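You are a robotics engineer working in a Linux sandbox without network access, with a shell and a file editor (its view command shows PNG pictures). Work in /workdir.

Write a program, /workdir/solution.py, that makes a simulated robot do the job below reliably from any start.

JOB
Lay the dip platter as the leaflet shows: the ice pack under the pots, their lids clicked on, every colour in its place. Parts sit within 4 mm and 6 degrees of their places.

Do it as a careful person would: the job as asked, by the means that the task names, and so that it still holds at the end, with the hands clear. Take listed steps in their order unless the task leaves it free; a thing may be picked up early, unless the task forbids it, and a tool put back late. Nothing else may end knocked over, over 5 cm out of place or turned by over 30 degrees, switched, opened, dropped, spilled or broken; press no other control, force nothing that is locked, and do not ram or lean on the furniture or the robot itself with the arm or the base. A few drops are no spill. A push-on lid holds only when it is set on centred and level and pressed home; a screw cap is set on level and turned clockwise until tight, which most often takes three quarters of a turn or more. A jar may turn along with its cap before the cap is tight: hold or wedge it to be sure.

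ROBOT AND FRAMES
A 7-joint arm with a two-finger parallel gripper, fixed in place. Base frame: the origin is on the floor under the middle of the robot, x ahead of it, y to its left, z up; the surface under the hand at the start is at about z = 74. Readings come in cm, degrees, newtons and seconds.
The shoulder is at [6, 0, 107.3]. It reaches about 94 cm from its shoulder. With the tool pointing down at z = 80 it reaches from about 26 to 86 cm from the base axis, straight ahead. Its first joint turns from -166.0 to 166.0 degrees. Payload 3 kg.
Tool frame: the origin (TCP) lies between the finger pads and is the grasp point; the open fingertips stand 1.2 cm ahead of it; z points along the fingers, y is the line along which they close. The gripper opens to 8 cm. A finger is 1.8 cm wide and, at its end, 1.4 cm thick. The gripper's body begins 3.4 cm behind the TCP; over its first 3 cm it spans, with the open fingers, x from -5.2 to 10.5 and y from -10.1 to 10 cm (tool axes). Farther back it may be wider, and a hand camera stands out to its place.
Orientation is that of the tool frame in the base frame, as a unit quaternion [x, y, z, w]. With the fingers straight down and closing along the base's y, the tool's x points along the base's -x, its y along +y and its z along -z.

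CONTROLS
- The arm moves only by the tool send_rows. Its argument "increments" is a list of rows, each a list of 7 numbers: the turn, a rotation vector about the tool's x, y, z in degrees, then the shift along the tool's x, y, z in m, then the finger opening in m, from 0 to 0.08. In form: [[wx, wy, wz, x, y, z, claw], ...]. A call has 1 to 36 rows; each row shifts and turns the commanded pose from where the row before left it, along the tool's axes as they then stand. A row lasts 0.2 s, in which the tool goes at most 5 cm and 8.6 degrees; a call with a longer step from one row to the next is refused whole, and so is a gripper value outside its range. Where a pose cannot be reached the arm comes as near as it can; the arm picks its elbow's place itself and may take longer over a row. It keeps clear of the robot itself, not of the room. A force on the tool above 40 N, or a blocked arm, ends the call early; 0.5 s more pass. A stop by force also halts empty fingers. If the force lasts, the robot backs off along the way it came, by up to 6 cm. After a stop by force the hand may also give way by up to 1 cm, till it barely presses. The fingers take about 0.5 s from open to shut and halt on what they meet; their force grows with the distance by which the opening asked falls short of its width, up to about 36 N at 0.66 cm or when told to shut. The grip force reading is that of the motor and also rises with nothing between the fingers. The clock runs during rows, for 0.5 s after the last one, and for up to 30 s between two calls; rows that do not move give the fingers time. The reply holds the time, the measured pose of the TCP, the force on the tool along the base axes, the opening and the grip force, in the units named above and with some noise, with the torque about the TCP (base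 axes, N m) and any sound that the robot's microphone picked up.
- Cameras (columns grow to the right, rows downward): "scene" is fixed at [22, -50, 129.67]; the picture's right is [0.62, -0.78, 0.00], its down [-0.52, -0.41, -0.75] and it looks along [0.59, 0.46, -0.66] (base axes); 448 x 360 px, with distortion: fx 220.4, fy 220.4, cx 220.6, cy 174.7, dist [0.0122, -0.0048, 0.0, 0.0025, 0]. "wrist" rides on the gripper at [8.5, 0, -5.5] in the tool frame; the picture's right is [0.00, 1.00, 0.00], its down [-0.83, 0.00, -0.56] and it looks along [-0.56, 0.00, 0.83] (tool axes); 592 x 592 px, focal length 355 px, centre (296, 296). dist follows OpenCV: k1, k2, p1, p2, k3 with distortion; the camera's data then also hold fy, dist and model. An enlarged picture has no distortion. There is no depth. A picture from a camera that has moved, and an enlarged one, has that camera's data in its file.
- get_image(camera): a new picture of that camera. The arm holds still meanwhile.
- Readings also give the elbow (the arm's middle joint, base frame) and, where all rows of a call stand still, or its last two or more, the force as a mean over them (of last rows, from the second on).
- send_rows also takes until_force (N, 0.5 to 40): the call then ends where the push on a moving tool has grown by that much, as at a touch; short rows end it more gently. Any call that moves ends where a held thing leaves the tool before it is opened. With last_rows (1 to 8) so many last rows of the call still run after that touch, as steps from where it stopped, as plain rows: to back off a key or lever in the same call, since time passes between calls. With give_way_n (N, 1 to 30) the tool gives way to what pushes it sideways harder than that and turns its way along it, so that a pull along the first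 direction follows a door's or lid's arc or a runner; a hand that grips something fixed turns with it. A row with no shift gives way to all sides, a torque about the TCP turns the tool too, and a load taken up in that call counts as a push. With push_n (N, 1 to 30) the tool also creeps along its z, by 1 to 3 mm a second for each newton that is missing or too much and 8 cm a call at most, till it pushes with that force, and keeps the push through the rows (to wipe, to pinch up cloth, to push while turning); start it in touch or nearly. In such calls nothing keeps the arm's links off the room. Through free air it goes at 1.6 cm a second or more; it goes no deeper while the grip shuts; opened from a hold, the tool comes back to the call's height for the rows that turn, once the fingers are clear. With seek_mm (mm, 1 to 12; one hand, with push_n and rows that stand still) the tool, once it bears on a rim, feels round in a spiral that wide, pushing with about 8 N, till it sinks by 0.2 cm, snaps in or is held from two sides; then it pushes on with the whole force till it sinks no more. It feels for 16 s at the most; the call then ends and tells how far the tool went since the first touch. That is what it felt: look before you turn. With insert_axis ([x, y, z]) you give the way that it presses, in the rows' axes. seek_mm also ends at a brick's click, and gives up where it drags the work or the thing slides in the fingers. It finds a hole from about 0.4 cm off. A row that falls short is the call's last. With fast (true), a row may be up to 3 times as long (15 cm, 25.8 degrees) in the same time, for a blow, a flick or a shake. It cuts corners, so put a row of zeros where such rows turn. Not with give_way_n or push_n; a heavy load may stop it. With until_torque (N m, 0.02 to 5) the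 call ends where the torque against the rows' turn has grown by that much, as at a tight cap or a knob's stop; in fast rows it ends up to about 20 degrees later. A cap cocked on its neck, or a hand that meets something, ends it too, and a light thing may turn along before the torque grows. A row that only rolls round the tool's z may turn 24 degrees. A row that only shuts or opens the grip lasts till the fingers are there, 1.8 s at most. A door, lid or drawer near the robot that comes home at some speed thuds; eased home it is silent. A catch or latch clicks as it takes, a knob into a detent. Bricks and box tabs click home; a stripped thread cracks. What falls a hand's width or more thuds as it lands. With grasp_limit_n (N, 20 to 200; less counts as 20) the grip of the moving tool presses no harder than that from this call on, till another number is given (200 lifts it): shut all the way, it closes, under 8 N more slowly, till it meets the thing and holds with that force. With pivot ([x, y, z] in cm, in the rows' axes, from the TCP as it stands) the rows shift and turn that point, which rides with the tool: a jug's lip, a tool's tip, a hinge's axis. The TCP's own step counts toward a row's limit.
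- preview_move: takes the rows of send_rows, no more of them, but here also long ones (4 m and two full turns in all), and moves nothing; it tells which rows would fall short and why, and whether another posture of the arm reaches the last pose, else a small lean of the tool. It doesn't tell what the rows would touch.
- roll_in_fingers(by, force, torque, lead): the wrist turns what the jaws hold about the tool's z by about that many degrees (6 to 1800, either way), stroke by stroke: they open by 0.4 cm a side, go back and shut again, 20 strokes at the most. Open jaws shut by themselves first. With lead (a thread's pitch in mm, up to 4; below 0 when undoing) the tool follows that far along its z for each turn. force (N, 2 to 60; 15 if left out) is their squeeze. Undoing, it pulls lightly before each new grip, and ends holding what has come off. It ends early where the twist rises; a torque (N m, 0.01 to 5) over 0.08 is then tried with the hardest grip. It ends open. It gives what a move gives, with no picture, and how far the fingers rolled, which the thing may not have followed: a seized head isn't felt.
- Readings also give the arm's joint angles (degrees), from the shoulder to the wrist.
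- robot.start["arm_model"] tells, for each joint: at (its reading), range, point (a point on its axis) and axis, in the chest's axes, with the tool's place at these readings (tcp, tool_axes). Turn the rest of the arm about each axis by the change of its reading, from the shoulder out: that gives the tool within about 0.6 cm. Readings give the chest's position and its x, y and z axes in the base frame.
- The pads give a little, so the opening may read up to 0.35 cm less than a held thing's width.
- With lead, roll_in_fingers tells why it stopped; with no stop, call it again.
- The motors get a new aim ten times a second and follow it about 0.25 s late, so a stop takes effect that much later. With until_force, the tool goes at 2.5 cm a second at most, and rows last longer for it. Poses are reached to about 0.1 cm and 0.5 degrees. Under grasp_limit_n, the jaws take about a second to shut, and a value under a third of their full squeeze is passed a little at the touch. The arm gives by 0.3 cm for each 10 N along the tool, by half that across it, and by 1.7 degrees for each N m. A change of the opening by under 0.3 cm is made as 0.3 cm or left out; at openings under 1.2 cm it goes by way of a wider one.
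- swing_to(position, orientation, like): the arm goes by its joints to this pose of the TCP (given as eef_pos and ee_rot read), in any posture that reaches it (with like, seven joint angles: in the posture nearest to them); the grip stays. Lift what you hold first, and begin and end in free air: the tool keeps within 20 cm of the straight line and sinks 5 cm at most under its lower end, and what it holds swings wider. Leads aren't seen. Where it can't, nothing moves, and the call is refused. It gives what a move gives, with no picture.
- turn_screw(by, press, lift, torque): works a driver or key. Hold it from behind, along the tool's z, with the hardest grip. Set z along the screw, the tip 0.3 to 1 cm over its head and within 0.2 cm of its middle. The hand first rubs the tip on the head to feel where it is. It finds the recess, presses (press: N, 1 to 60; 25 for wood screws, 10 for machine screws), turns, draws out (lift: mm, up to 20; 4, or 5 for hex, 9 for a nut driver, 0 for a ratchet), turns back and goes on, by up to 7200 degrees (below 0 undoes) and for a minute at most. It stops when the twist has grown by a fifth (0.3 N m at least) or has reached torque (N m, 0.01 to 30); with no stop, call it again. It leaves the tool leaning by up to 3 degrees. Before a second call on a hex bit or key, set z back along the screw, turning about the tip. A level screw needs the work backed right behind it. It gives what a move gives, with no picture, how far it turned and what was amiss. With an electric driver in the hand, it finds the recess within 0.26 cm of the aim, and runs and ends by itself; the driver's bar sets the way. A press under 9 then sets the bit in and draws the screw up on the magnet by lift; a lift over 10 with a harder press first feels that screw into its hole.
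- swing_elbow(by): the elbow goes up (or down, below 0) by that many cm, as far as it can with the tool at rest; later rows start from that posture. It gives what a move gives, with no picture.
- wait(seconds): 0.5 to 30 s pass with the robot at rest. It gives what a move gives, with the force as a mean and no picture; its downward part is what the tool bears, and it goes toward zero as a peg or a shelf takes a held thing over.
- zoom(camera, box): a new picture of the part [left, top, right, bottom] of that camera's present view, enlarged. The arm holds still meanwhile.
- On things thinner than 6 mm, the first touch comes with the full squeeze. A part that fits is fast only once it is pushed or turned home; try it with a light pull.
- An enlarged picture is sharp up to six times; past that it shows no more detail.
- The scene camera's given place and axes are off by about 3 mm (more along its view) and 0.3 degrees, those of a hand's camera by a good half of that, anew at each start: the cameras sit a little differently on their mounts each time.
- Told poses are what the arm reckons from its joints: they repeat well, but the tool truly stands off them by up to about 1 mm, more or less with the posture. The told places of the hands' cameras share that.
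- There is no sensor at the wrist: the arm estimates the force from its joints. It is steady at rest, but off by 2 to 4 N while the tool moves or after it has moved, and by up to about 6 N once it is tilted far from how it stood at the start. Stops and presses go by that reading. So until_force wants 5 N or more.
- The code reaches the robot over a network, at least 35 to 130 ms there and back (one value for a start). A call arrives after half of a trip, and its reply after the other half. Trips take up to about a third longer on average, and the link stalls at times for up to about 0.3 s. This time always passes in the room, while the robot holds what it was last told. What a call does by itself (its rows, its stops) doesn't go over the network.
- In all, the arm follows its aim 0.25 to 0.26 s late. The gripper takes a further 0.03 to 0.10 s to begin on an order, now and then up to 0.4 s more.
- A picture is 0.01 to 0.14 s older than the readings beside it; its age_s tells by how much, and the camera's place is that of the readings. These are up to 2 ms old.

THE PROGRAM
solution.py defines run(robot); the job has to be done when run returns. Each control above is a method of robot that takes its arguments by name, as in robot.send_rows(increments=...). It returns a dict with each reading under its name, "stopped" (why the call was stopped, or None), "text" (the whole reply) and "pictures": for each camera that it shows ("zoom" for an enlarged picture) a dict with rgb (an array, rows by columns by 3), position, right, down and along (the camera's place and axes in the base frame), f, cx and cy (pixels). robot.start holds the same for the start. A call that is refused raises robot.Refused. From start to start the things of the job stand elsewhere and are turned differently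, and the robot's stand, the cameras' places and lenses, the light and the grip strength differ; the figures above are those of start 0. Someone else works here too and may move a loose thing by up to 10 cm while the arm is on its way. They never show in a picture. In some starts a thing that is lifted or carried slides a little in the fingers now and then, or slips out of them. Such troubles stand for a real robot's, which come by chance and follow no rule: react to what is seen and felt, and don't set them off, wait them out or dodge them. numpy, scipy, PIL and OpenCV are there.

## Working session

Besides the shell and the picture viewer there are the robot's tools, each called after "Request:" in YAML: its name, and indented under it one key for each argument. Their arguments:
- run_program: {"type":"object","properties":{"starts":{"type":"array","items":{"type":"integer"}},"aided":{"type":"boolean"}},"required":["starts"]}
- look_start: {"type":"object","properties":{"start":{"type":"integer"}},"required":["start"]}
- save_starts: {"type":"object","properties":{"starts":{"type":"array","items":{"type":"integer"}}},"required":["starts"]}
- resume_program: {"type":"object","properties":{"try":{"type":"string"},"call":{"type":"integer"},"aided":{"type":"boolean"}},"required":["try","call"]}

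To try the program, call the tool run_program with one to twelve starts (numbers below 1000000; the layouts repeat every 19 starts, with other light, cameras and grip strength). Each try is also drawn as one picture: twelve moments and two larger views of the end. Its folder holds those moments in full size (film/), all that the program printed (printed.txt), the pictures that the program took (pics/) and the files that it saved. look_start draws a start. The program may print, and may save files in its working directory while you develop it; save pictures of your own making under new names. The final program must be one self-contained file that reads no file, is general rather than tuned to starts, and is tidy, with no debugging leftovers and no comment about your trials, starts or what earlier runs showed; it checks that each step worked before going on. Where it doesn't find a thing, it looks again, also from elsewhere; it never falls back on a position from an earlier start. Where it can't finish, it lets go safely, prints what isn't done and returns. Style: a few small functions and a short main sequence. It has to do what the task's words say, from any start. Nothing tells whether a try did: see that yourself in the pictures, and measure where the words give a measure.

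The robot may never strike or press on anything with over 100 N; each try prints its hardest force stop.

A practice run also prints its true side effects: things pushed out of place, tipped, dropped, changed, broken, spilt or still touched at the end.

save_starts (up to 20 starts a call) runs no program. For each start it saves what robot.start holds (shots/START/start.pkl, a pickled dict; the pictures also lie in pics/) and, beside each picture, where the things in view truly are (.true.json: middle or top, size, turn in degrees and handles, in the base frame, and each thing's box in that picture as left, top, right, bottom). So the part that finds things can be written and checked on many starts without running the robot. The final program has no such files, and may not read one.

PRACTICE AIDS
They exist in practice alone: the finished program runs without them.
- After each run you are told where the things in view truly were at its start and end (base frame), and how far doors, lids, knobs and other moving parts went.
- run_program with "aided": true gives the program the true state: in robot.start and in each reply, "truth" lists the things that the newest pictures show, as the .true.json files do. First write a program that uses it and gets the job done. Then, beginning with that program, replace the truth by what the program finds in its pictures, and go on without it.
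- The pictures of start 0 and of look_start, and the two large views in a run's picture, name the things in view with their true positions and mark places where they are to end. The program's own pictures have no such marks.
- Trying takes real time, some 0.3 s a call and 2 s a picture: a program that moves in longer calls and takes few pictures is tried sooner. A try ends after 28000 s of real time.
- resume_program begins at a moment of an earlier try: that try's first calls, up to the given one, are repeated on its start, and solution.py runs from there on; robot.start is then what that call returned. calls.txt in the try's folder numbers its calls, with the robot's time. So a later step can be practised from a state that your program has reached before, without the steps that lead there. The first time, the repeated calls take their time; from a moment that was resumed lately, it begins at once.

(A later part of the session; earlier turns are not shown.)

Request:
run_program:
  starts: [65,67,42,43]
  aided: true

```text
start 65: the program ran to its end; ended at 1802 s after 1049 calls; force stops 0; side effects: none; picture: runs/022_start65/film.png
truly, at the start (base frame, cm): bamboo platter middle [47.8, 55.6, 76.4], turned -45.0 degrees; ice pack middle [25.2, 76.2, 75.7], turned -45.0 degrees; pot holder middle [31.5, 82.4, 77.2], turned -45.0 degrees; blue dip pot middle [69.2, 47.4, 77.4], turned -39.0 degrees; green dip pot middle [73.1, 41.3, 77.4], turned -45.0 degrees; red dip pot middle [81.8, 40.3, 77.1], turned -38.0 degrees; dip spoon middle [83.2, 31.5, 80.4], turned -45.0 degrees; dip spoon middle [77.9, 26.2, 80.4], turned -45.0 degrees; white divider middle [16.3, 76.4, 76.2], turned -45.0 degrees; white divider middle [25.5,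 67.2, 76.2], turned -45.0 degrees; white divider middle [13.4, 73.5, 76.2], turned -45.0 degrees; white divider middle [22.6, 64.3, 76.2], turned -45.0 degrees; carrot bundle middle [62.7, 27.4, 76.5], turned -45.0 degrees; cucumber bundle middle [66.4, 19.9, 76.5], turned 43.0 degrees; red pepper bundle middle [58.8, 31.3, 76.5], turned -45.0 degrees; white radish bundle middle [54.9, 35.1, 76.5], turned -45.0 degrees
truly, at the end (base frame, cm): bamboo platter middle [47.8, 55.6, 76.4], turned -45.0 degrees; ice pack middle [51.6, 59.2, 75.7], turned -44.0 degrees; pot holder middle [51.3, 59.1, 79.4], turned -45.0 degrees; blue dip pot middle [51.5, 59.0, 79.2], turned -15.0 degrees; green dip pot middle [45.3, 65.3, 79.2], turned -3.0 degrees; red dip pot middle [57.6, 53.1, 79.2], turned 121.0 degrees; dip spoon middle [54.4, 56.0, 82.2], turned -45.0 degrees; dip spoon middle [48.2, 62.1, 82.2], turned -45.0 degrees; white divider middle [24.4, 65.8, 75.4], turned -107.0 degrees; white divider middle [46.4, 50.4, 76.2], turned -135.0 degrees; white divider middle [38.9, 57.9, 76.2], turned -135.0 degrees; white divider middle [50.2, 46.7, 76.2], turned -135.0 degrees; carrot bundle middle [62.7, 27.4, 76.5], turned -45.0 degrees; cucumber bundle middle [66.4, 19.9, 76.6], turned 43.0 degrees; red pepper bundle middle [58.8, 31.3, 76.6], turned -45.0 degrees; white radish bundle middle [40.3, 31.2, 75.7], turned -46.0 degrees
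pot holder: it does not go in
red pot: it is not where it was put
divider: it slipped out of the fingers
divider: no grasp is free
divider: no grasp is free
divider: no grasp is free
divider: no grasp is free
divider: no grasp is free
divider: no grasp is free
divider: no grasp is free
divider: no grasp is free
divider: no grasp is free
divider: no grasp is free
divider: no grasp is free
divider: no grasp is free
divider: no grasp is free
divider: no grasp is free
divider: no grasp is free
divider: it is not where it was
divider: no grasp is free
divider: no grasp is free
Not finished: the divider could not be laid. Not laid: divider, carrot bundle, cucumber bundle, pepper bundle, radish bundle, corn bundle.
pics 197 calls 1049 real 1895

start 67: the program ran to its end; ended at 2087 s after 1192 calls; force stops 0; side effects: none; picture: runs/022_start67/film.png
truly, at the start (base frame, cm): bamboo platter middle [51.3, 52.0, 76.4], turned -45.0 degrees; ice pack middle [28.8, 72.6, 75.7], turned -45.0 degrees; pot holder middle [35.0, 78.8, 77.2], turned -45.0 degrees; blue dip pot middle [71.3, 43.1, 77.4], turned -45.0 degrees; green dip pot middle [76.7, 37.8, 77.4], turned -45.0 degrees; red dip pot middle [86.1, 35.5, 77.2], turned -136.0 degrees; dip spoon middle [86.7, 28.0, 80.4], turned -45.0 degrees; dip spoon middle [81.4, 22.7, 80.4], turned -45.0 degrees; white divider middle [19.8, 72.8, 76.2], turned -45.0 degrees; white divider middle [29.0, 63.6, 76.2], turned -45.0 degrees; white divider middle [17.0, 70.0, 76.2], turned -45.0 degrees; white divider middle [26.2, 60.8, 76.2], turned -45.0 degrees; carrot bundle middle [67.0, 20.8, 76.5], turned -143.0 degrees; cucumber bundle middle [57.7, 17.0, 75.7], turned -148.0 degrees; red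 pepper bundle middle [62.4, 27.7, 76.5], turned -45.0 degrees; white radish bundle middle [58.5, 31.6, 76.5], turned -45.0 degrees
truly, at the end (base frame, cm): bamboo platter middle [51.3, 52.1, 76.4], turned -45.0 degrees; ice pack middle [55.0, 55.5, 75.7], turned -45.0 degrees; pot holder middle [54.9, 55.5, 79.4], turned -45.0 degrees; blue dip pot middle [54.8, 55.7, 79.2], turned -146.0 degrees; green dip pot middle [48.9, 61.7, 79.2], turned -74.0 degrees; red dip pot middle [61.2, 49.5, 79.2], turned 2.0 degrees; dip spoon middle [66.3, 56.4, 74.5], turned 49.0 degrees; dip spoon middle [37.0, 29.3, 74.5], turned -45.0 degrees; white divider middle [19.8, 72.8, 76.2], turned -45.0 degrees; white divider middle [29.0, 63.6, 76.2], turned -45.0 degrees; white divider middle [17.0, 70.0, 76.2], turned -45.0 degrees; white divider middle [26.2, 60.8, 76.2], turned -45.0 degrees; cucumber bundle middle [57.7, 17.0, 75.7], turned -148.0 degrees; red pepper bundle middle [62.4, 27.7, 76.6], turned -45.0 degrees; white radish bundle middle [58.5, 31.6, 76.6], turned -45.0 degrees; clear pot lid middle [61.2, 49.5, 81.7], turned -44.0 degrees
lid: the fingers did not close on it
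lid: it did not click on
spoon: it slipped out of the fingers
spoon: it slipped out of the fingers
spoon: it slipped out of the fingers
spoon: the fingers did not close on it
spoon: the fingers did not close on it
spoon: the fingers did not close on it
spoon: no grasp is free
spoon: it is not where it was
spoon: it is not where it was
spoon: the fingers did not close on it
spoon: the fingers did not close on it
spoon: the fingers did not close on it
spoon: the fingers did not close on it
spoon: no grasp is free
Not finished: the spoon could not be laid. Not laid: spoon, spoon, divider, divider, divider, divider, carrot bundle, cucumber bundle, pepper bundle, radish bundle, corn bundle.
pics 210 calls 1192 real 2129

start 42: the program ran to its end; ended at 1143 s after 744 calls; force stops 0; side effects: none; picture: runs/022_start42/film.png
truly, at the start (base frame, cm): bamboo platter middle [68.1, 20.5, 76.4], turned -90.0 degrees; ice pack middle [66.7, 51.0, 75.7], turned -90.0 degrees; pot holder middle [75.5, 51.0, 77.2], turned -90.0 degrees; blue dip pot middle [75.9, 0.0, 77.4], turned -90.0 degrees; green dip pot middle [75.9, -7.5, 77.4], turned -90.0 degrees; red dip pot middle [75.9, -15.0, 77.4], turned -90.0 degrees; dip spoon middle [76.1, -21.5, 80.4], turned -90.0 degrees; dip spoon middle [68.6, -21.5, 80.4], turned -90.0 degrees; white divider middle [60.5, 57.5, 76.2], turned -90.0 degrees; white divider middle [60.5, 44.5, 76.2], turned -90.0 degrees; white divider middle [56.5, 57.5, 76.2], turned -90.0 degrees; white divider middle [56.5, 44.5, 76.2], turned -90.0 degrees; carrot bundle middle [58.7, -10.0, 76.5], turned -90.0 degrees; cucumber bundle middle [58.7, -21.0, 76.5], turned -90.0 degrees; red pepper bundle middle [58.7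, -4.5, 76.5], turned -90.0 degrees; white radish bundle middle [58.7, 1.0, 76.5], turned -90.0 degrees
truly, at the end (base frame, cm): bamboo platter middle [68.1, 20.5, 76.4], turned -90.0 degrees; ice pack middle [73.0, 20.3, 75.7], turned -90.0 degrees; pot holder middle [73.1, 20.5, 79.4], turned -90.0 degrees; blue dip pot middle [73.1, 20.5, 79.2], turned -80.0 degrees; green dip pot middle [73.2, 29.4, 79.2], turned -90.0 degrees; red dip pot middle [73.1, 11.8, 79.2], turned 40.0 degrees; dip spoon middle [73.1, 16.1, 82.2], turned -90.0 degrees; dip spoon middle [73.1, 24.9, 82.2], turned -90.0 degrees; white divider middle [63.5, 12.5, 76.2], turned -180.0 degrees; white divider middle [63.5, 23.2, 76.2], turned -180.0 degrees; white divider middle [63.4, 17.9, 76.2], turned 180.0 degrees; white divider middle [63.6, 28.4, 76.2], turned -180.0 degrees; carrot bundle middle [63.4, 31.0, 76.5], turned -89.0 degrees; cucumber bundle middle [63.4, 25.8, 76.5], turned -90.0 degrees; red pepper bundle middle [63.6, 20.8, 76.5], turned -90.0 degrees; white radish bundle middle [63.5, 15.2, 76.6], turned -90.0 degrees
corn bundle: it slipped out of the fingers
pepper bundle: it is not where it was
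The platter is laid.
pics 123 calls 744 real 1354

start 43: the program ran to its end; ended at 919 s after 587 calls; force stops 0; side effects: none; picture: runs/022_start43/film.png
truly, at the start (base frame, cm): bamboo platter middle [68.1, 10.5, 76.4], turned -90.0 degrees; ice pack middle [66.7, 41.0, 75.7], turned -90.0 degrees; pot holder middle [75.5, 41.0, 77.2], turned -90.0 degrees; blue dip pot middle [77.0, -7.7, 77.4], turned 96.0 degrees; green dip pot middle [75.9, -17.5, 77.4], turned -90.0 degrees; red dip pot middle [81.2, -24.5, 77.2], turned 143.0 degrees; dip spoon middle [76.1, -31.5, 80.4], turned -90.0 degrees; dip spoon middle [68.6, -31.5, 80.4], turned -90.0 degrees; white divider middle [60.5, 47.5, 76.2], turned -90.0 degrees; white divider middle [60.5, 34.5, 76.2], turned -90.0 degrees; white divider middle [56.5, 47.5, 76.2], turned -90.0 degrees; white divider middle [56.5, 34.5, 76.2], turned -90.0 degrees; carrot bundle middle [45.3, -19.1, 75.7], turned 132.0 degrees; cucumber bundle middle [58.7, -31.0, 76.5], turned -90.0 degrees; red pepper bundle middle [58.7, -14.5, 76.5], turned -90.0 degrees; white radish bundle middle [58.7, -9.0, 76.5], turned -90.0 degrees
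truly, at the end (base frame, cm): bamboo platter middle [68.1, 10.5, 76.4], turned -90.0 degrees; ice pack middle [73.1, 10.3, 75.7], turned -90.0 degrees; pot holder middle [73.1, 10.4, 79.4], turned -90.0 degrees; blue dip pot middle [73.2, 10.6, 79.2], turned -154.0 degrees; green dip pot middle [73.2, 19.3, 79.2], turned -78.0 degrees; red dip pot middle [73.2, 1.8, 79.2], turned -151.0 degrees; dip spoon middle [73.0, 6.0, 82.2], turned -89.0 degrees; dip spoon middle [73.0, 14.9, 82.2], turned -90.0 degrees; white divider middle [63.5, 18.5, 76.2], turned -180.0 degrees; white divider middle [63.5, 7.9, 76.2], turned 180.0 degrees; white divider middle [63.5, 13.2, 76.2], turned -180.0 degrees; white divider middle [63.4, 2.6, 76.2], turned -180.0 degrees; carrot bundle middle [63.4, 21.1, 76.5], turned 90.0 degrees; cucumber bundle middle [63.4, 15.9, 76.5], turned -90.0 degrees; red pepper bundle middle [63.4, 10.6, 76.5], turned -91.0 degrees; white radish bundle middle [63.4, 5.2, 76.6], turned -90.0 degrees
lid: the fingers did not close on it
The platter is laid.
pics 95 calls 587 real 1094
```

```bash
cd /workdir && grep -v "confirm .* True\|search .* True" runs/022_start65/log.txt | cut -c1-170 | sed -n 1,140p
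```

```text
  3 c10 t18 survey
  8 c31 t79 plan ice pack  pick [135.   5.   5.] put [135.   5.   5.] open 6.0
  9 c35 t87 plan ice pack  pick [135.   5.   5.] put [135.   5.   5.] open 6.0
  9 c39 t93   lower (3.0, 0.4) left 0.05 F [ 3.   0.4 -0.4]
 11 c47 t102   inhand [0.07, 0.07, 0.93, 0.2, 0.89, 0.19] SLID [ 0.05  0.    0.35  0.    0.   -0.  ] w 5.56 ERR [ 0.08  0.03 -0.04] yaw 0.1 tilt 1/0
 11 c47 t102   base True q 0.19 vis 0.13 [-0.02 -0.01  0.01] ERR [-0.02 -0.18 -0.11] yaw -0.1 tilt 0/0
 11 c50 t108   lower (1.5,) left 0.00 F [ 0.6 -0.1 -1.6]
 11 c50 t108   go_in 0.0 dz 3.35
 12 c54 t112   base True q 0.85 vis 0.60 [ 0.05  0.23 -0.05] ERR [ 0.05  0.06 -0.17] yaw -0.1 tilt 0/0
 12 c54 t112 CHECK ice pack off 0.28 0.8
 12 c54 t112 lies_flat
 12 c60 t127     send_rows stopped in row 16: the force on the tool changed b None F [2.8, -0.1, -0.3] w 1.04 [5.01 0.22 3.84]
 12 c60 t127   lower (3.3, 0.2) left 0.81 F [ 2.8 -0.1 -0.3]
 12 c61 t129 plan pot holder  pick [75. 22. -6.] put [75. 22. -6.] open 2.8
 13 c65 t136 plan pot holder  pick [75. 22. -6.] put [75. 22. -6.] open 2.8
 13 c69 t143   lower (3.0, 0.4) left -0.01 F [2.6 0.3 0.3]
 15 c77 t152   inhand [0.22, 0.23, 0.92, 0.61, 0.56, 0.85]  w 1.72 ERR [ 0.21 -0.01 -0.05] yaw -0.1 tilt 1/0
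 15 c77 t152   base True q 0.81 vis 0.25 [ 0.03  0.11 -0.03] ERR [ 0.03 -0.06 -0.15] yaw -0.1 tilt 0/0
 15 c80 t157   exact [-0.01  0.05  0.07 -0.04  0.1   0.07]
 15 c81 t159     send_rows stopped in row 5: the force on the tool changed by None F [3.5, 1.1, -2.0] w 1.72 [ 4.91 -4.31  6.74]
 15 c81 t159   lower (np.float32(1.6000322),) left 0.82 F [ 3.5  1.1 -2. ]
 15 c81 t159   go_in 0.8200322103500355 dz 0.79
 16 c86 t163   inhand [0.2, 0.22, 0.92, 0.61, 0.5, 0.79]  w 1.72 ERR [ 0.18 -0.03 -0.1 ] yaw -1.1 tilt 0/0
 16 c86 t163   base True q 0.81 vis 0.26 [ 0.03  0.11 -0.03] ERR [ 0.03 -0.06 -0.15] yaw -0.2 tilt 0/0
 16 c89 t170     send_rows stopped in row 6: the force on the tool changed by None F [3.5, 1.0, -0.2] w 1.72 [ 4.76 -4.24  6.77]
 16 c89 t170   lower (np.float32(1.6000303),) left 0.90 F [ 3.5  1.  -0.2]
 16 c89 t170   go_in 0.9000303030014152 dz 0.82
 17 c94 t174   inhand [0.21, 0.22, 0.93, 0.4, 0.38, 0.65]  w 1.72 ERR [ 0.15 -0.03 -0.11] yaw -1.2 tilt 0/0
 17 c94 t174   base True q 0.80 vis 0.26 [ 0.01  0.1  -0.04] ERR [ 0.01 -0.07 -0.16] yaw -0.2 tilt 0/0
 17 c97 t180     send_rows stopped in row 6: the force on the tool changed by None F [2.3, 1.4, -0.3] w 1.72 [ 4.93 -4.2   6.81]
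 17 c97 t180   lower (np.float32(1.6000274),) left 0.95 F [ 2.3  1.4 -0.3]
 17 c97 t180   go_in 0.9500274419784489 dz 0.87
 18 c102 t185   inhand [0.2, 0.22, 0.92, 0.48, 0.4, 0.57]  w 1.72 ERR [ 0.18 -0.02 -0.05] yaw -2.2 tilt 0/0
 18 c102 t185   base True q 0.80 vis 0.27 [ 0.02  0.1  -0.03] ERR [ 0.01 -0.07 -0.15] yaw -0.1 tilt 0/0
 18 c105 t190   exact [-0.03 -0.06  0.06 -0.14 -0.17  0.26]
 18 c106 t192     send_rows stopped in row 6: the force on the tool changed by None F [3.7, 0.0, -0.3] w 1.72 [ 4.74 -4.34  6.78]
 18 c106 t192   lower (np.float32(1.6000274),) left 0.87 F [ 3.7  0.  -0.3]
 18 c106 t192   go_in 0.8700274419784506 dz 0.83
 18 c107 t194   !! put_down it does not go in
 18 c107 t194 recover
 18 c107 t194 put_aside
 19 c112 t200   inhand [0.18, 0.18, 0.92, 0.46, 0.36, 0.56]  w 1.72 ERR [ 0.25  0.17 -0.04] yaw -1.7 tilt 0/0
 19 c114 t206     send_rows stopped in row 7: the force on the tool changed by None F [2.4, 1.6, 1.4] w 1.72 [-29.95   4.61   2.05]
 19 c114 t206   lower (1.6,) left 0.18 F [2.4 1.6 1.4]
 19 c114 t206   go_in 0.18000000000000682 dz 0.07
 23 c134 t238 plan pot holder  pick [62.  0. -0.] put [45.  0. -0.] open 2.8
 24 c138 t248 plan pot holder  pick [62.  0. -0.] put [45.  0. -0.] open 2.8
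 24 c141 t253   exact [ 0.04  0.03  0.07  0.03  0.11 -0.14]
 24 c142 t255   lower (3.0, 0.4) left 0.03 F [ 1.8  1.1 -0.6]
 26 c150 t265   inhand [0.23, 0.23, 0.97, 0.5, 0.53, 0.92]  w 1.79 ERR [0.14 0.03 0.14] yaw -0.1 tilt 1/0
 26 c150 t265   base True q 0.83 vis 0.25 [0.09 0.09 0.17] ERR [ 0.08 -0.08  0.05] yaw -0.1 tilt 0/0
 26 c153 t270   exact [-0.07  0.02 -0.02  0.23  0.34  0.03]
 26 c154 t272     send_rows stopped in row 7: the force on the tool changed by None F [2.6, 0.5, 0.8] w 1.79 [ 5.12 -4.28  6.36]
 26 c154 t272   lower (np.float32(1.6000232),) left 0.20 F [2.6 0.5 0.8]
 26 c154 t272   go_in 0.20002315044402508 dz 0.08
 27 c158 t276   base True q 0.88 vis 0.42 [0.07 0.08 0.2 ] ERR [ 0.07 -0.09  0.08] yaw -0.0 tilt 0/0
 27 c158 t276 CHECK pot holder off 0.05 0.1
 27 c158 t276 plan red pot NONE
 27 c158 t276 plan blue pot  pick [65.  7. -3.] put [105.   7.   2.] open 5.8
 28 c162 t283 plan blue pot  pick [80.  8. -2.] put [105.   7.   2.] open 5.8
 28 c164 t289   lower (3.0, 0.4) left 0.04 F [2.5 1.6 1.5]
 30 c172 t297   inhand [0.31, 0.31, 0.82, 0.53, 0.55, 0.84]  w 4.76 ERR [0.24 0.1  0.06] yaw -0.9 tilt 1/1
 30 c172 t297   base True q 0.96 vis 0.52 [5.11 0.14 4.26] ERR [ 0.16 -0.04  0.14] yaw 0.1 tilt 0/0
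 30 c175 t302   exact [ 0.03 -0.07 -0.    0.01  0.14  0.11]
 30 c176 t304   lower (np.float32(2.6500251),) left 0.11 F [0.9 0.7 1.3]
 30 c176 t304   go_in 0.11002512931824526 dz 0.01
 31 c180 t309   base True q 0.96 vis 0.65 [5.13 0.12 4.3 ] ERR [ 0.17 -0.05  0.18] yaw 0.1 tilt 0/0
 31 c180 t309 CHECK blue pot off 0.12 0.0
 31 c180 t309 plan red pot NONE
 31 c180 t309 plan green pot  pick [65.  7. -3.] put [105.   7.   2.] open 5.8
 32 c184 t316 plan green pot  pick [65.  8. -4.] put [105.   7.   2.] open 5.8
 32 c188 t324   lower (3.0, 0.4) left 0.00 F [ 2.7  1.5 -0.3]
 34 c197 t335   inhand [0.37, 0.37, 0.78, 0.52, 0.57, 0.83]  w 4.78 ERR [0.11 0.06 0.08] yaw 4.9 tilt 1/1
 34 c197 t335   base True q 0.95 vis 0.36 [5.09 0.12 4.32] ERR [ 0.14 -0.05  0.2 ] yaw 0.0 tilt 0/0
 34 c200 t339   exact [-0.04 -0.08  0.02 -0.29 -0.07  0.38]
 34 c201 t342   lower (np.float32(2.6500232),) left 0.06 F [ 0.5 -0.3 -2.2]
 34 c201 t342   go_in 0.06002322196960108 dz -0.02
 35 c205 t347   base True q 0.91 vis 0.28 [5.09 0.12 4.32] ERR [ 0.14 -0.05  0.2 ] yaw 0.1 tilt 0/0
 35 c205 t347 CHECK green pot off 0.13 0.0
 35 c205 t347 plan red pot PARK pick [186. -11. -48.] put [ 15. -12.  43.] open 5.8
 36 c209 t355 plan red pot PARK pick [187. -11. -51.] put [ 15. -12.  43.] open 5.8
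 36 c213 t362   lower (3.0, 0.4) left -0.01 F [4.  0.5 0. ]
 38 c223 t379   inhand [0.17, 0.18, 0.86, 0.72, 0.75, 0.89]  w 4.76 ERR [ 0.03  0.07 -0.01] yaw -8.9 tilt 15/17
 38 c226 t384   exact [ 0.08  0.03  0.02  0.05 -0.45 -0.25]
 38 c227 t386   lower (1.6,) left 0.17 F [-0.2  0.1  3.9]
 38 c227 t386   go_in 0.1700000000000017 dz 0.09
 39 c231 t391 confirm red pot False [0.15] [-26.07 -26.67  -0.  ] ERR [-1.79  1.2  -0.12] yaw -24.1 tilt 0/0 
 39 c231 t391 confirm red pot False [0.2] [-26.07 -26.67  -0.  ] ERR [-1.79  1.2  -0.12] yaw -24.1 tilt 0/0 
 39 c231 t391   !! check it is not where it was put
 39 c231 t391 recover
 43 c249 t419 plan red pot  pick [40. -0. -0.] put [-15.   0.  -0.] open 5.8
 44 c253 t432 plan red pot  pick [40.  0. -0.] put [-15.   0.  -0.] open 5.8
 44 c257 t440   lower (3.0, 0.4) left 0.11 F [ 1.3 -0.4 -0.8]
 46 c265 t450   inhand [0.37, 0.38, 0.75, 0.46, 0.49, 0.8]  w 4.81 ERR [ 0.1  -0.1  -0.17] yaw -43.4 tilt 0/0
 46 c265 t450   base True q 0.97 vis 0.35 [4.97 0.1  4.27] ERR [ 0.02 -0.07  0.15] yaw -0.0 tilt 0/0
 46 c269 t457   lower (np.float32(2.650034),) left 0.00 F [ 1.1  0.5 -1.1]
 46 c269 t457   go_in 3.395080567258901e-05 dz -0.09
 47 c273 t462   base True q 0.98 vis 0.26 [4.97 0.13 4.3 ] ERR [ 0.01 -0.05  0.18] yaw 0.0 tilt 0/0
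 47 c273 t462 CHECK red pot off 0.16 0.0
 47 c273 t462 plan lid  pick [ 5. -0.  0.] put [45. -0. -0.] open 6.5
 48 c278 t471 plan lid  pick [ 5. -0. -1.] put [45. -0. -0.] open 6.5
 48 c281 t478   exact [-0.07  0.04  0.03 -0.13 -0.1  -0.04]
 48 c282 t480   lower (3.0, 0.4) left -0.01 F [ 1.8 -0.8 -0.1]
 50 c290 t489   inhand [0.51, 0.45, 0.96, 0.72, 0.77, 0.92]  w 5.46 
 50 c290 t489   base True q 0.91 vis 0.60 [ 4.92 -8.58  2.87] ERR [ 0.02 -0.06  0.15] yaw 16.0 tilt 0/0
 50 c294 t495   lower (1.1, 0.2) left -0.03 F [2.7 0.1 0.4]
 50 c298 t499   lower (np.float64(0.2711765840198609), 0.2) left 0.18 F [ 3.3 -1.8  1.3]
 50 c298 t499   go_in 0.18117658401986603 dz 0.08
 51 c302 t504   base True q 0.79 vis 0.00 [ 4.92 -8.58  2.87] ERR [-0.12 -0.06  0.15] yaw 14.0 tilt 0/0
 51 c302 t504 CHECK lid off 0.11 0.0
 51 c302 t504 press_on
 51 c307 t512   exact [-0.07  0.02  0.05  0.11  0.04  0.03]
 51 c308 t514     send_rows stopped in row 8: the force on the tool changed by None F [-0.1, 1.2, -0.5] w 1.01 [ 5.05 -8.56  9.95]
 51 c308 t514   lower (1.6, 0.2) left 0.73 F [-0.1  1.2 -0.5]
 51 c313 t518     send_rows None snap F [-3.6, -2.4, 18.2] w 1.01 [ 5.14 -8.6   9.8 ]
 51 c314 t520 plan lid  pick [83. -0. -0.] put [45.  0. -0.] open 6.5
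 52 c319 t529 plan lid  pick [83. -0.  0.] put [45.  0. -0.] open 6.5
 52 c322 t536   exact [ 0.08  0.06  0.06  0.49 -0.03 -0.15]
 52 c323 t538   lower (3.0, 0.4) left 0.09 F [ 0.1 -0.4  0.3]
 54 c331 t547   inhand [0.49, 0.44, 0.88, 0.68, 0.69, 0.86]  w 5.43 
 54 c331 t547   base True q 0.94 vis 0.57 [5.01 0.02 2.9 ] ERR [ 0.06 -0.02  0.18] yaw -30.9 tilt 0/0
 54 c334 t551   exact [ 0.02  0.04 -0.05  0.21  0.27  0.04]
 54 c335 t553   lower (1.1, 0.2) left 0.04 F [ 3.1  1.  -2.6]
 54 c339 t558   lower (np.float64(0.29946678843531627), 0.2) left 0.05 F [ 0.3 -0.2 -1.1]
 54 c339 t558   go_in 0.049466788435310605 dz -0.05
 55 c343 t562   base True q 0.79 vis 0.00 [5.01 0.02 2.9 ] ERR [-0.01  0.05  0.18] yaw -29.9 tilt 0/0
 55 c343 t562 CHECK lid off 0.10 0.0
 55 c343 t562 press_on
 55 c349 t572     send_rows stopped in row 7: the force on the tool changed by None F [2.1, 0.9, 0.3] w 1.04 [ 5.03 -0.09  9.95]
 55 c349 t572   lower (1.6, 0.2) left 0.76 F [2.1 0.9 0.3]
 55 c353 t575     send_rows None snap F [0.3, -2.9, 15.7] w 1.04 [ 5.13 -0.05  9.8 ]
 55 c354 t578 plan lid  pick [24.  3. -7.] put [45.  5. -5.] open 6.5
 56 c359 t588 plan lid  pick [24.  3. -7.] put [45.  5. -5.] open 6.5
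 56 c362 t595   lower (3.0, 0.4) left 0.04 F [ 2.3 -1.8  0.4]
 58 c370 t606   inhand [0.34, 0.29, 0.91, 0.7, 0.66, 0.88]  w 5.49 
 58 c370 t606   base True q 0.89 vis 0.75 [4.96 8.87 2.9 ] ERR [ 0.02 -0.08  0.18] yaw -41.1 tilt 0/0
 58 c373 t610   exact [-0.07  0.01  0.03  0.31 -0.17 -0.01]
 58 c374 t612   lower (1.1, 0.2) left 0.06 F [ 0.6 -0.4  0. ]
 58 c378 t616   lower (np.float64(0.3605194816397187), 0.2) left 0.13 F [0.4 1.1 2.1]
 58 c378 t616   go_in 0.13051948163970906 dz 0.03
```

View /workdir/runs/022_start65/film.png

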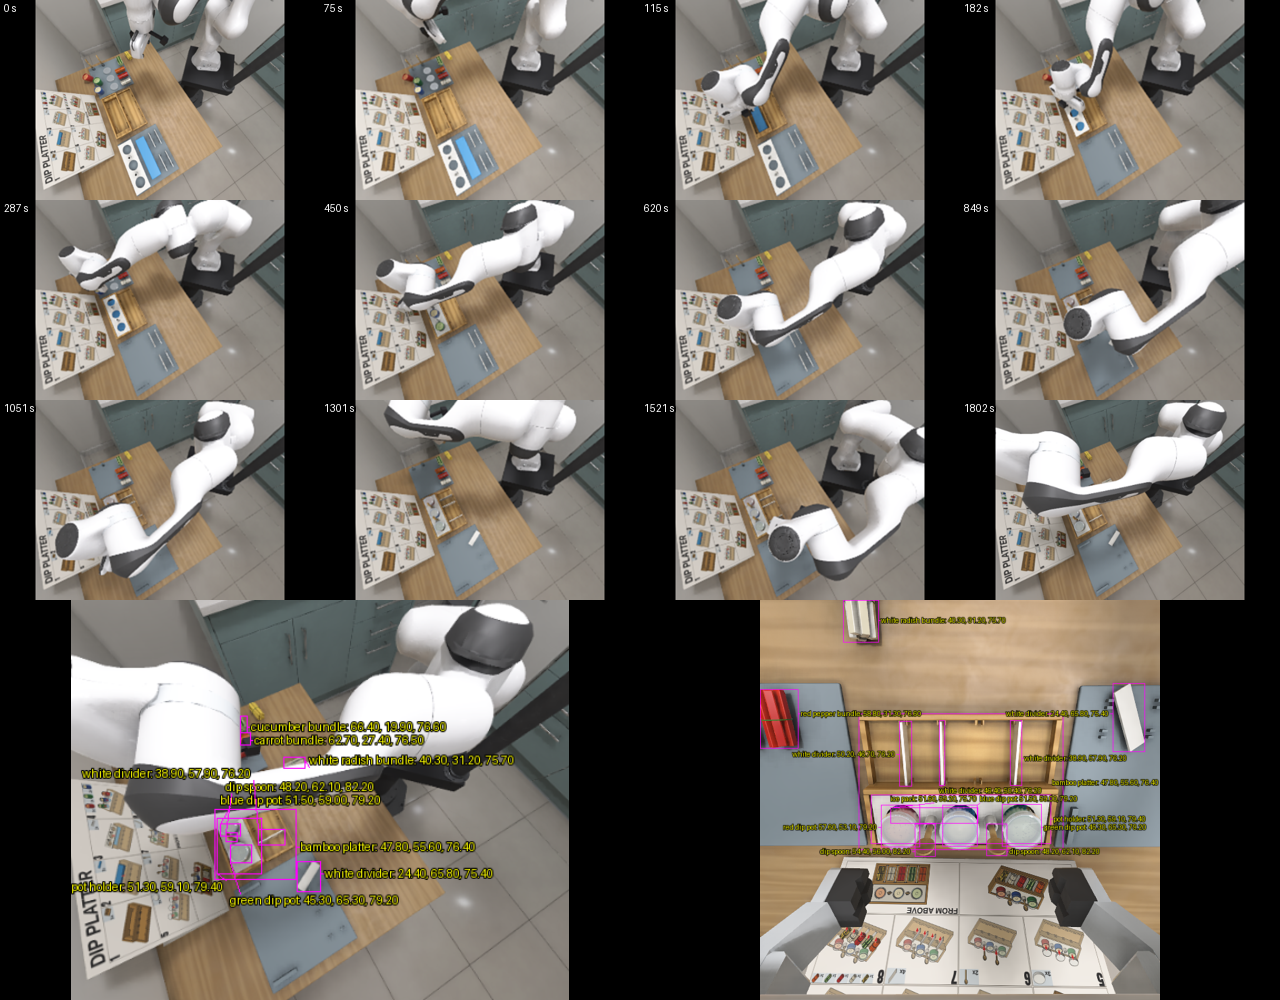

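```bash
cd /workdir && grep -n "slipped" runs/022_start65/log.txt | head; awk '$1>=70 && $1<=125' runs/022_start65/log.txt | grep -i "divider\|!!\|survey\|recover\|send_rows" | grep -v "confirm divider True.*off" | cut -c1-190 | head -70
```

```text
269: 79 c512 t828   !! put_down it slipped out of the fingers
 72 c468 t758 CHECK divider off 0.04 0.1
 72 c468 t758 plan divider  pick [134.  -0.   0.] put [45.  0. -0.] open 1.4
 73 c473 t767 confirm divider True [0.94, 0.95, 0.78, 0.95, 0.78] [-7.35 24.24  0.97] ERR [0.1  0.1  0.05] yaw 0.3 tilt 0/0 
 73 c473 t767 plan divider  pick [135.   0.   0.] put [45.  0. -0.] open 1.4
 77 c497 t804 CHECK divider off 0.06 0.2
 77 c497 t804 plan divider  pick [135.   5.   5.] put [45.  5. -5.] open 1.4
 78 c502 t813 confirm divider True [0.92, 0.92, 0.7, 0.88, 0.52] [-7.33 37.25  1.  ] ERR [0.14 0.1  0.07] yaw 0.4 tilt 0/0 
 78 c502 t813 plan divider  pick [135.   5.   5.] put [45.  5. -5.] open 1.4
 79 c512 t828     send_rows stopped in row 12: the held thing left the tool; t None F [2.2, -0.2, -1.5] w 0.0 [-5.71 17.17 10.94]
 79 c512 t828   !! put_down it slipped out of the fingers
 79 c512 t828 recover
 81 c522 t844 search divider True [0.59, 0.8, 0.69, 0.8, 0.63, 0.8, 0.75, 0.22] [-9.97 24.99  1.2 ] ERR [ 0.1  -0.03  0.08] yaw 0.5 tilt 73/108
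 82 c526 t852 confirm divider True [0.92, 0.93, 0.15] [-9.9  24.98  1.15] ERR [ 0.18 -0.05  0.  ] yaw 1.6 tilt 74/108 
 82 c526 t852 confirm divider True [0.78, 0.78, 0.16] [-9.95 24.98  1.24] ERR [ 0.12 -0.03  0.13] yaw 0.5 tilt 73/108 
 83 c530 t858 confirm divider True [0.73, 0.73, 0.69, 0.73, 0.69] [-11.3   37.22   0.8 ] ERR [ 0.2   0.16 -0.12] yaw -0.1 tilt 0/0 
 83 c530 t858 plan divider NONE
 83 c530 t858 plan divider  pick [135.  -0.  -0.] put [45.  0. -0.] open 1.4
 84 c534 t870 confirm divider True [0.95, 0.95, 0.74, 0.92, 0.74] [-11.3   37.19   1.02] ERR [0.2  0.12 0.09] yaw 0.4 tilt 0/0 
 84 c534 t870 plan divider  pick [135.   0.   0.] put [45.  0. -0.] open 1.4
 88 c558 t908 CHECK divider off 0.06 0.4
 88 c558 t908 plan divider NONE
 88 c558 t908 recover
 90 c568 t926 search divider True [0.25, 0.28, 0.19, 0.28, 0.09, 0.8, 0.8, 0.23] [-9.93 25.    1.24] ERR [ 0.06 -0.1   0.1 ] yaw 0.5 tilt 74/108
 91 c572 t932 confirm divider True [0.91, 0.92, 0.13] [-9.83 25.    1.15] ERR [ 0.16 -0.11 -0.  ] yaw 1.1 tilt 75/108 
 91 c572 t932 confirm divider True [0.81, 0.81, 0.18] [-9.9  25.    1.26] ERR [ 0.1  -0.1   0.13] yaw 0.2 tilt 74/108 
 92 c576 t938 plan divider NONE
 92 c576 t938 recover
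 94 c586 t956 search divider True [0.49, 0.52, 0.38, 0.23, 0.51, 0.47, 0.76, 0.22] [-9.9  25.04  1.22] ERR [ 0.09 -0.07  0.07] yaw 0.3 tilt 75/108
 95 c590 t967 confirm divider True [0.92, 0.92, 0.19] [-9.81 25.01  1.1 ] ERR [ 0.19 -0.1  -0.06] yaw 1.8 tilt 75/108 
 95 c590 t967 confirm divider True [0.78, 0.77, 0.19] [-9.86 25.04  1.2 ] ERR [ 0.14 -0.07  0.06] yaw 0.4 tilt 74/108 
 96 c594 t972 plan divider NONE
 96 c594 t972 recover
 98 c604 t991 search divider True [0.82, 0.48, 0.44, 0.35, 0.47, 0.3, 0.49, 0.47] [-14.34  23.92   5.17] (true far [24.4 65.8 75.4])
 99 c608 t1002 confirm divider False [0.33] [-14.34  23.92   5.17] (true far [24.4 65.8 75.4]) 
 99 c608 t1002 survey
103 c625 t1022 search divider True [0.44, 0.56, 0.57, 0.59, 0.34, 0.39, 0.4, 0.57] [18.49 21.66  5.26] (true far [38.9 57.9 76.2])
104 c629 t1041 plan divider NONE
104 c629 t1041 recover
106 c639 t1059 search divider True [0.34, 0.56, 0.26, 0.24, 0.2, 0.32, 0.0, 0.46] [36.98 30.92  1.13] (true far [24.4 65.8 75.4])
107 c643 t1068 confirm divider False [0.0] [36.98 30.92  1.13] (true far [24.4 65.8 75.4]) 
107 c643 t1068 survey
111 c660 t1089 search divider True [0.49, 0.7, 0.67, 0.57, 0.68, 0.45, 0.2, 0.15] [30.02 19.04  0.2 ] (true far [38.9 57.9 76.2])
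112 c664 t1104 plan divider NONE
112 c664 t1104 recover
114 c674 t1122 search divider True [0.43, 0.41, 0.29, 0.51, 0.27, 0.27, 0.24, 0.46] [-0.65 10.55  5.82] (true far [38.9 57.9 76.2])
115 c679 t1133 confirm divider False [0.33] [-0.65 10.55  5.82] (true far [38.9 57.9 76.2]) 
115 c679 t1133 survey
119 c696 t1154 search divider True [0.37, 0.38, 0.5, 0.54, 0.7, 0.68, 0.0, 0.68] [22.07 21.51  4.01] (true far [38.9 57.9 76.2])
120 c700 t1171 plan divider NONE
120 c700 t1171 recover
122 c710 t1190 search divider True [0.27, 0.37, 0.36, 0.1, 0.26, 0.28, 0.35, 0.78] [-10.23  24.89   0.9 ] ERR [ 0.09 -0.08  0.06] yaw 0.5 tilt 73/108
123 c714 t1199 confirm divider True [0.9, 0.89] [-10.25  24.89   0.98] ERR [ 0.11 -0.08  0.11] yaw 0.6 tilt 75/108 
123 c714 t1199 confirm divider True [0.81, 0.81] [-10.24  24.88   0.91] ERR [ 0.12 -0.08  0.08] yaw 0.2 tilt 73/108 
124 c718 t1204 plan divider NONE
124 c718 t1204 recover
```

```bash
cd /workdir && grep -i "spoon\|!!\|survey\|recover\|send_rows.*left\|thud" runs/022_start67/log.txt | grep -v "confirm spoon True.*off" | cut -c1-190 | head -90
```

```text
  3 c10 t17 survey
  7 c27 t43 search spoon True [0.8, 0.73, 0.8, 0.76, 0.76] [  0.49 -41.97   0.8 ] ERR [-0.1   0.06 -0.15] yaw 0.0 tilt 0/0
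  7 c27 t43 search spoon True [0.0, 0.73, 0.73, 0.72, 0.72] [  8.   -41.99   0.8 ] ERR [-0.08  0.05 -0.15] yaw 0.0 tilt 0/0
 24 c132 t236 plan spoon PARK pick [ 45.  21. -21.] put [ 30. -23.  40.] open 3.4
 25 c136 t246 confirm spoon True [0.81, 0.81, 0.81, 0.81] [  7.96 -41.98   0.8 ] ERR [-0.12  0.05 -0.15] yaw 0.0 tilt 0/0 
 25 c136 t246 plan spoon PARK pick [ 45.  21. -21.] put [ 30. -23.  40.] open 3.4
 28 c157 t275 confirm spoon True [0.69, 0.68, 0.72] [-28.27  -7.6    0.45] ERR [-0.06  0.05 -0.2 ] yaw -0.6 tilt 90/90 
 28 c157 t275 CHECK spoon off 29.86 80.8
 38 c224 t391   !! pick_up the fingers did not close on it
 38 c224 t391 recover
 63 c429 t696   !! press_on it did not click on
 63 c429 t696 recover
 71 c486 t789 plan spoon  pick [-45.  -5.  -5.] put [-45.  -4.  -4.] open 1.7
 72 c490 t797 confirm spoon True [0.48, 0.49, 0.47, 0.46] [  0.46 -41.96   0.8 ] ERR [-0.12  0.07 -0.15] yaw 0.0 tilt 0/0 
 72 c490 t797 plan spoon  pick [-45.  -5.  -5.] put [-45.  -4.  -4.] open 1.7
 73 c500 t812     send_rows stopped in row 11: the held thing left the tool; t thud F [0.1, -1.6, -1.7] w 0.0 [  3.18 -15.73  20.66]
 73 c500 t812   !! put_down it slipped out of the fingers
 73 c500 t812 recover
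 75 c512 t829 search spoon False [0.0, 0.4, 0.33, 0.19, 0.36, 0.17, 0.0, 0.17] [  3.22 -15.73  11.14] (true far [64.1 38.4 75.3])
 75 c512 t829 confirm spoon False [0.32] [  3.22 -15.73  11.14] (true far [64.1 38.4 75.3]) 
 75 c512 t829 survey
 79 c530 t859 search spoon True [0.24, 0.84, 0.83, 0.83, 0.83, 0.21, 0.84, 0.8] [  3.66 -22.35   1.25] ERR [-0.03 -0.01 -0.14] yaw 0.2 tilt 90/90
 80 c534 t872 confirm spoon True [0.84, 0.85, 0.72] [  3.57 -22.37   1.33] ERR [-0.12 -0.05  0.14] yaw -2.1 tilt 88/90 
 80 c534 t872 confirm spoon True [0.78, 0.78, 0.72] [  3.64 -22.39   1.25] ERR [-0.04 -0.03 -0.14] yaw -0.1 tilt 90/90 
 81 c538 t878 plan spoon PARK pick [ 4. -1. 15.] put [ 45. -11.  11.] open 1.9
 81 c538 t878 plan spoon  pick [ 29. -18.  33.] put [ 45.  37. -37.] open 3.4
 82 c542 t887 confirm spoon True [0.8, 0.81, 0.8] [-28.29  -7.67   0.45] ERR [-0.06  0.   -0.14] yaw -0.1 tilt 90/90 
 82 c542 t887 plan spoon  pick [ 30. -19.  33.] put [ 45.  37. -37.] open 3.4
 83 c552 t903     send_rows stopped in row 18: the held thing left the tool; t thud F [0.7, 1.7, -3.6] w 0.0 [ 2.42 -4.82 21.04]
 83 c552 t903   !! put_down it slipped out of the fingers
 83 c552 t903 recover
 85 c564 t921 search spoon False [0.35, 0.33, 0.37, 0.17, 0.15, 0.15, 0.0, 0.15] [ 2.55 -4.61 11.12] (true far [66.3 56.4 74.5])
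 85 c564 t921 confirm spoon False [0.27] [ 2.55 -4.61 11.12] (true far [66.3 56.4 74.5]) 
 85 c564 t921 survey
 89 c582 t951 search spoon True [0.37, 0.37, 0.37, 0.55, 0.21, 0.59, 0.48, 0.52] [-0.72 -6.57  2.59] (true far [66.3 56.4 74.5])
 90 c586 t968 confirm spoon True [0.44, 0.4, 0.41, 0.41] [-0.43 -6.06  1.25] (true far [66.3 56.4 74.5]) 
 90 c586 t968 confirm spoon False [0.0] [-0.43 -6.06  1.25] (true far [66.3 56.4 74.5]) 
 90 c586 t968 survey
 94 c603 t991 search spoon True [0.35, 0.39, 0.17, 0.4, 0.22, 0.24, 0.45, 0.45] [-0.46 -6.02  1.25] (true far [66.3 56.4 74.5])
 95 c607 t1010 confirm spoon True [0.88, 0.88, 0.82, 0.5] [  3.62 -22.4    1.25] ERR [-0.04 -0.04 -0.15] yaw 0.0 tilt 90/90 
 95 c607 t1010 plan spoon PARK pick [ 4. -1. 15.] put [30. -7. 13.] open 1.9
 95 c607 t1010 plan spoon NONE
 96 c612 t1020 confirm spoon True [0.77, 0.77, 0.72, 0.53] [  3.63 -22.45   1.25] ERR [-0.03 -0.07 -0.15] yaw -0.1 tilt 90/90 
 96 c612 t1020 plan spoon PARK pick [ 4. -1. 15.] put [30. -7. 13.] open 1.9
 99 c631 t1046 confirm spoon True [0.83, 0.83, 0.81] [-17.29 -10.42   0.45] ERR [-0.01  0.01 -0.15] yaw 0.4 tilt 90/90 
 99 c631 t1046 CHECK spoon off 31.25 81.0
 99 c631 t1046 plan spoon  pick [210.  23. -39.] put [ 45.  32. -32.] open 3.4
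 99 c631 t1046 plan spoon NONE
100 c637 t1061 confirm spoon True [0.54, 0.54, 0.52] [-17.43 -10.4    0.45] ERR [-0.15  0.02 -0.15] yaw 0.4 tilt 90/90 
100 c637 t1061 plan spoon  pick [210.  23. -39.] put [ 45.  32. -32.] open 3.4
101 c647 t1076     send_rows stopped in row 10: the held thing left the tool; t thud F [-0.4, 0.3, -1.5] w 0.0 [-21.25  -5.69  19.94]
101 c647 t1076   !! put_down it slipped out of the fingers
101 c647 t1076 recover
103 c660 t1101 search spoon False [0.43, 0.4, 0.39, 0.44, 0.44, 0.42, 0.38, 0.35] [-13.08 -10.85  18.17] (true far [44.4 32.5 74.5])
103 c660 t1101 confirm spoon False [0.26] [-13.08 -10.85  18.17] (true far [44.4 32.5 74.5]) 
103 c660 t1101 survey
107 c677 t1130 search spoon True [0.17, 0.37, 0.42, 0.37, 0.18, 0.55, 0.41, 0.55] [-20.57  -8.24   0.73] ERR [ 3.42 -0.92  0.07] yaw -15.9 tilt 90/90
108 c681 t1145 confirm spoon True [0.47, 0.49] [-20.81  -8.27   0.75] ERR [ 3.18 -0.94 -0.07] yaw -15.8 tilt 92/90 
108 c681 t1145 confirm spoon True [0.64, 0.63] [-20.87  -8.22   0.72] ERR [ 3.12 -0.91  0.01] yaw -15.7 tilt 91/90 
109 c685 t1150 confirm spoon True [0.59, 0.61, 0.5, 0.44] [ 0.36 -6.38  1.25] (true far [66.3 56.4 74.5]) 
109 c685 t1150 plan spoon PARK pick [ 28. -14.  -7.] put [30. -0. -0.] open 1.9
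109 c685 t1150 plan spoon NONE
110 c690 t1160 confirm spoon True [0.52, 0.52] [-20.95  -8.21   0.74] ERR [ 3.04 -0.9   0.  ] yaw -15.3 tilt 91/90 
110 c690 t1160 plan spoon PARK pick [ 28. -14.  -6.] put [30. -0. -0.] open 1.9
110 c696 t1169   !! pick_up the fingers did not close on it
110 c696 t1169 recover
112 c706 t1184 search spoon True [0.45, 0.46, 0.45, 0.39, 0.4, 0.36, 0.36, 0.66] [-20.98  -8.64   0.77] ERR [ 3.1  -0.91  0.15] yaw -15.6 tilt 91/90
113 c710 t1195 confirm spoon True [0.49, 0.49] [-21.09  -8.65   0.8 ] ERR [ 3.   -0.89  0.13] yaw -15.2 tilt 91/90 
113 c710 t1195 confirm spoon True [0.65, 0.64] [-21.07  -8.63   0.74] ERR [ 3.01 -0.88  0.16] yaw -15.3 tilt 91/90 
114 c714 t1200 plan spoon PARK pick [ 29. -13.  -7.] put [30. -0. -0.] open 1.9
114 c714 t1200 plan spoon NONE
115 c719 t1210 confirm spoon True [0.51, 0.52] [-21.03  -8.62   0.68] ERR [ 3.06 -0.87  0.09] yaw -16.0 tilt 91/90 
115 c719 t1210 plan spoon PARK pick [ 29. -14.  -7.] put [30. -0. -0.] open 1.9
115 c725 t1219   !! pick_up the fingers did not close on it
115 c725 t1219 recover
117 c735 t1233 search spoon True [0.42, 0.44, 0.43, 0.44, 0.19, 0.14, 0.21, 0.66] [-21.17  -8.91   0.76] ERR [ 2.98 -0.84  0.09] yaw -16.1 tilt 90/90
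118 c739 t1243 confirm spoon True [0.49, 0.49] [-21.22  -8.93   0.8 ] ERR [ 2.94 -0.84  0.16] yaw -16.0 tilt 90/90 
118 c739 t1243 confirm spoon True [0.64, 0.65] [-21.2   -8.92   0.78] ERR [ 2.96 -0.83  0.08] yaw -15.4 tilt 91/90 
119 c743 t1248 plan spoon PARK pick [209. -13.  -7.] put [30. -0. -0.] open 1.9
119 c743 t1248 plan spoon NONE
120 c748 t1263 confirm spoon True [0.47, 0.48] [-20.92  -9.01   0.76] ERR [ 3.24 -0.92  0.14] yaw -15.4 tilt 90/90 
120 c748 t1263 plan spoon PARK pick [209. -13.  -7.] put [30. -0. -0.] open 1.9
121 c752 t1268 confirm spoon True [0.46, 0.44] [-20.54  -9.14   0.65] ERR [ 3.61 -1.07 -0.14] yaw -15.5 tilt 92/90 
121 c752 t1268 plan spoon PARK pick [209. -14.  -6.] put [30. -0. -0.] open 1.9
122 c756 t1272 confirm spoon True [0.44, 0.42] [-20.08  -9.17   1.39] (true far [44.8 31.9 74.5]) 
122 c756 t1272 plan spoon PARK pick [209. -14.  -5.] put [30. -0. -0.] open 1.9
122 c762 t1282   !! pick_up the fingers did not close on it
122 c762 t1282 recover
124 c773 t1304 search spoon True [0.43, 0.37, 0.28, 0.37, 0.36, 0.32, 0.41, 0.44] [-19.84  -9.21   1.46] (true far [44.8 31.9 74.4])
125 c777 t1314 confirm spoon False [0.36] [-19.84  -9.21   1.46] (true far [44.8 31.9 74.4]) 
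```

```bash
cd /workdir && sed -n 490,502p runs/022_start67/calls.txt | cut -c1-220; ls runs/022_start67 | grep -v "^v[0-9]" ; grep -h "left the tool" runs/*/log.txt | cut -c1-200; grep -c SLID runs/02*/log.txt
```

```text
490 797.2 s get_image
491 799.3 s send_rows
492 800.3 s send_rows
493 801.3 s send_rows
494 803.5 s send_rows
495 804.6 s send_rows
496 805.7 s wait
497 805.8 s get_image
498 807.2 s send_rows
499 808.8 s send_rows
500 811.5 s send_rows
501 812.5 s send_rows
502 814.9 s send_rows
calls.txt
film
film.png
log.txt
pics
printed.txt
solution.py
 83 c540 t828     send_rows stopped in row 3: the held thing left the tool; th None F [0.0, -0.3, 0.3] w 0.0 [ -9.16 -19.52   8.77]
 83 c524 t824     send_rows stopped in row 4: the held thing left the tool; th None F [1.2, -0.4, 0.3] w 2.24 [ -9.34 -19.37   5.29]
 10 c44 t98     send_rows stopped in row 3: the held thing left the tool; th None F [0.6, 0.3, -1.7] w 2.86 [-1.33 30.36  8.2 ]
 83 c499 t902     send_rows stopped in row 12: the held thing left the tool; t None F [-0.4, -1.0, 0.3] w 0.0 [  3.41 -11.99  20.36]
 88 c557 t868     send_rows stopped in row 4: the held thing left the tool; th None F [-1.7, -1.8, -0.5] w 1.49 [-17.65 -28.5    9.06]
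 79 c512 t828     send_rows stopped in row 12: the held thing left the tool; t None F [2.2, -0.2, -1.5] w 0.0 [-5.71 17.17 10.94]
 73 c500 t812     send_rows stopped in row 11: the held thing left the tool; t thud F [0.1, -1.6, -1.7] w 0.0 [  3.18 -15.73  20.66]
 83 c552 t903     send_rows stopped in row 18: the held thing left the tool; t thud F [0.7, 1.7, -3.6] w 0.0 [ 2.42 -4.82 21.04]
101 c647 t1076     send_rows stopped in row 10: the held thing left the tool; t thud F [-0.4, 0.3, -1.5] w 0.0 [-21.25  -5.69  19.94]
runs/020_start39/log.txt:2
runs/020_start40/log.txt:3
runs/020_start46/log.txt:2
runs/020_start48/log.txt:0
runs/021_start39/log.txt:4
runs/021_start41/log.txt:2
runs/021_start44/log.txt:7
runs/021_start48/log.txt:2
runs/022_start42/log.txt:0
runs/022_start43/log.txt:2
runs/022_start65/log.txt:1
runs/022_start67/log.txt:0
```

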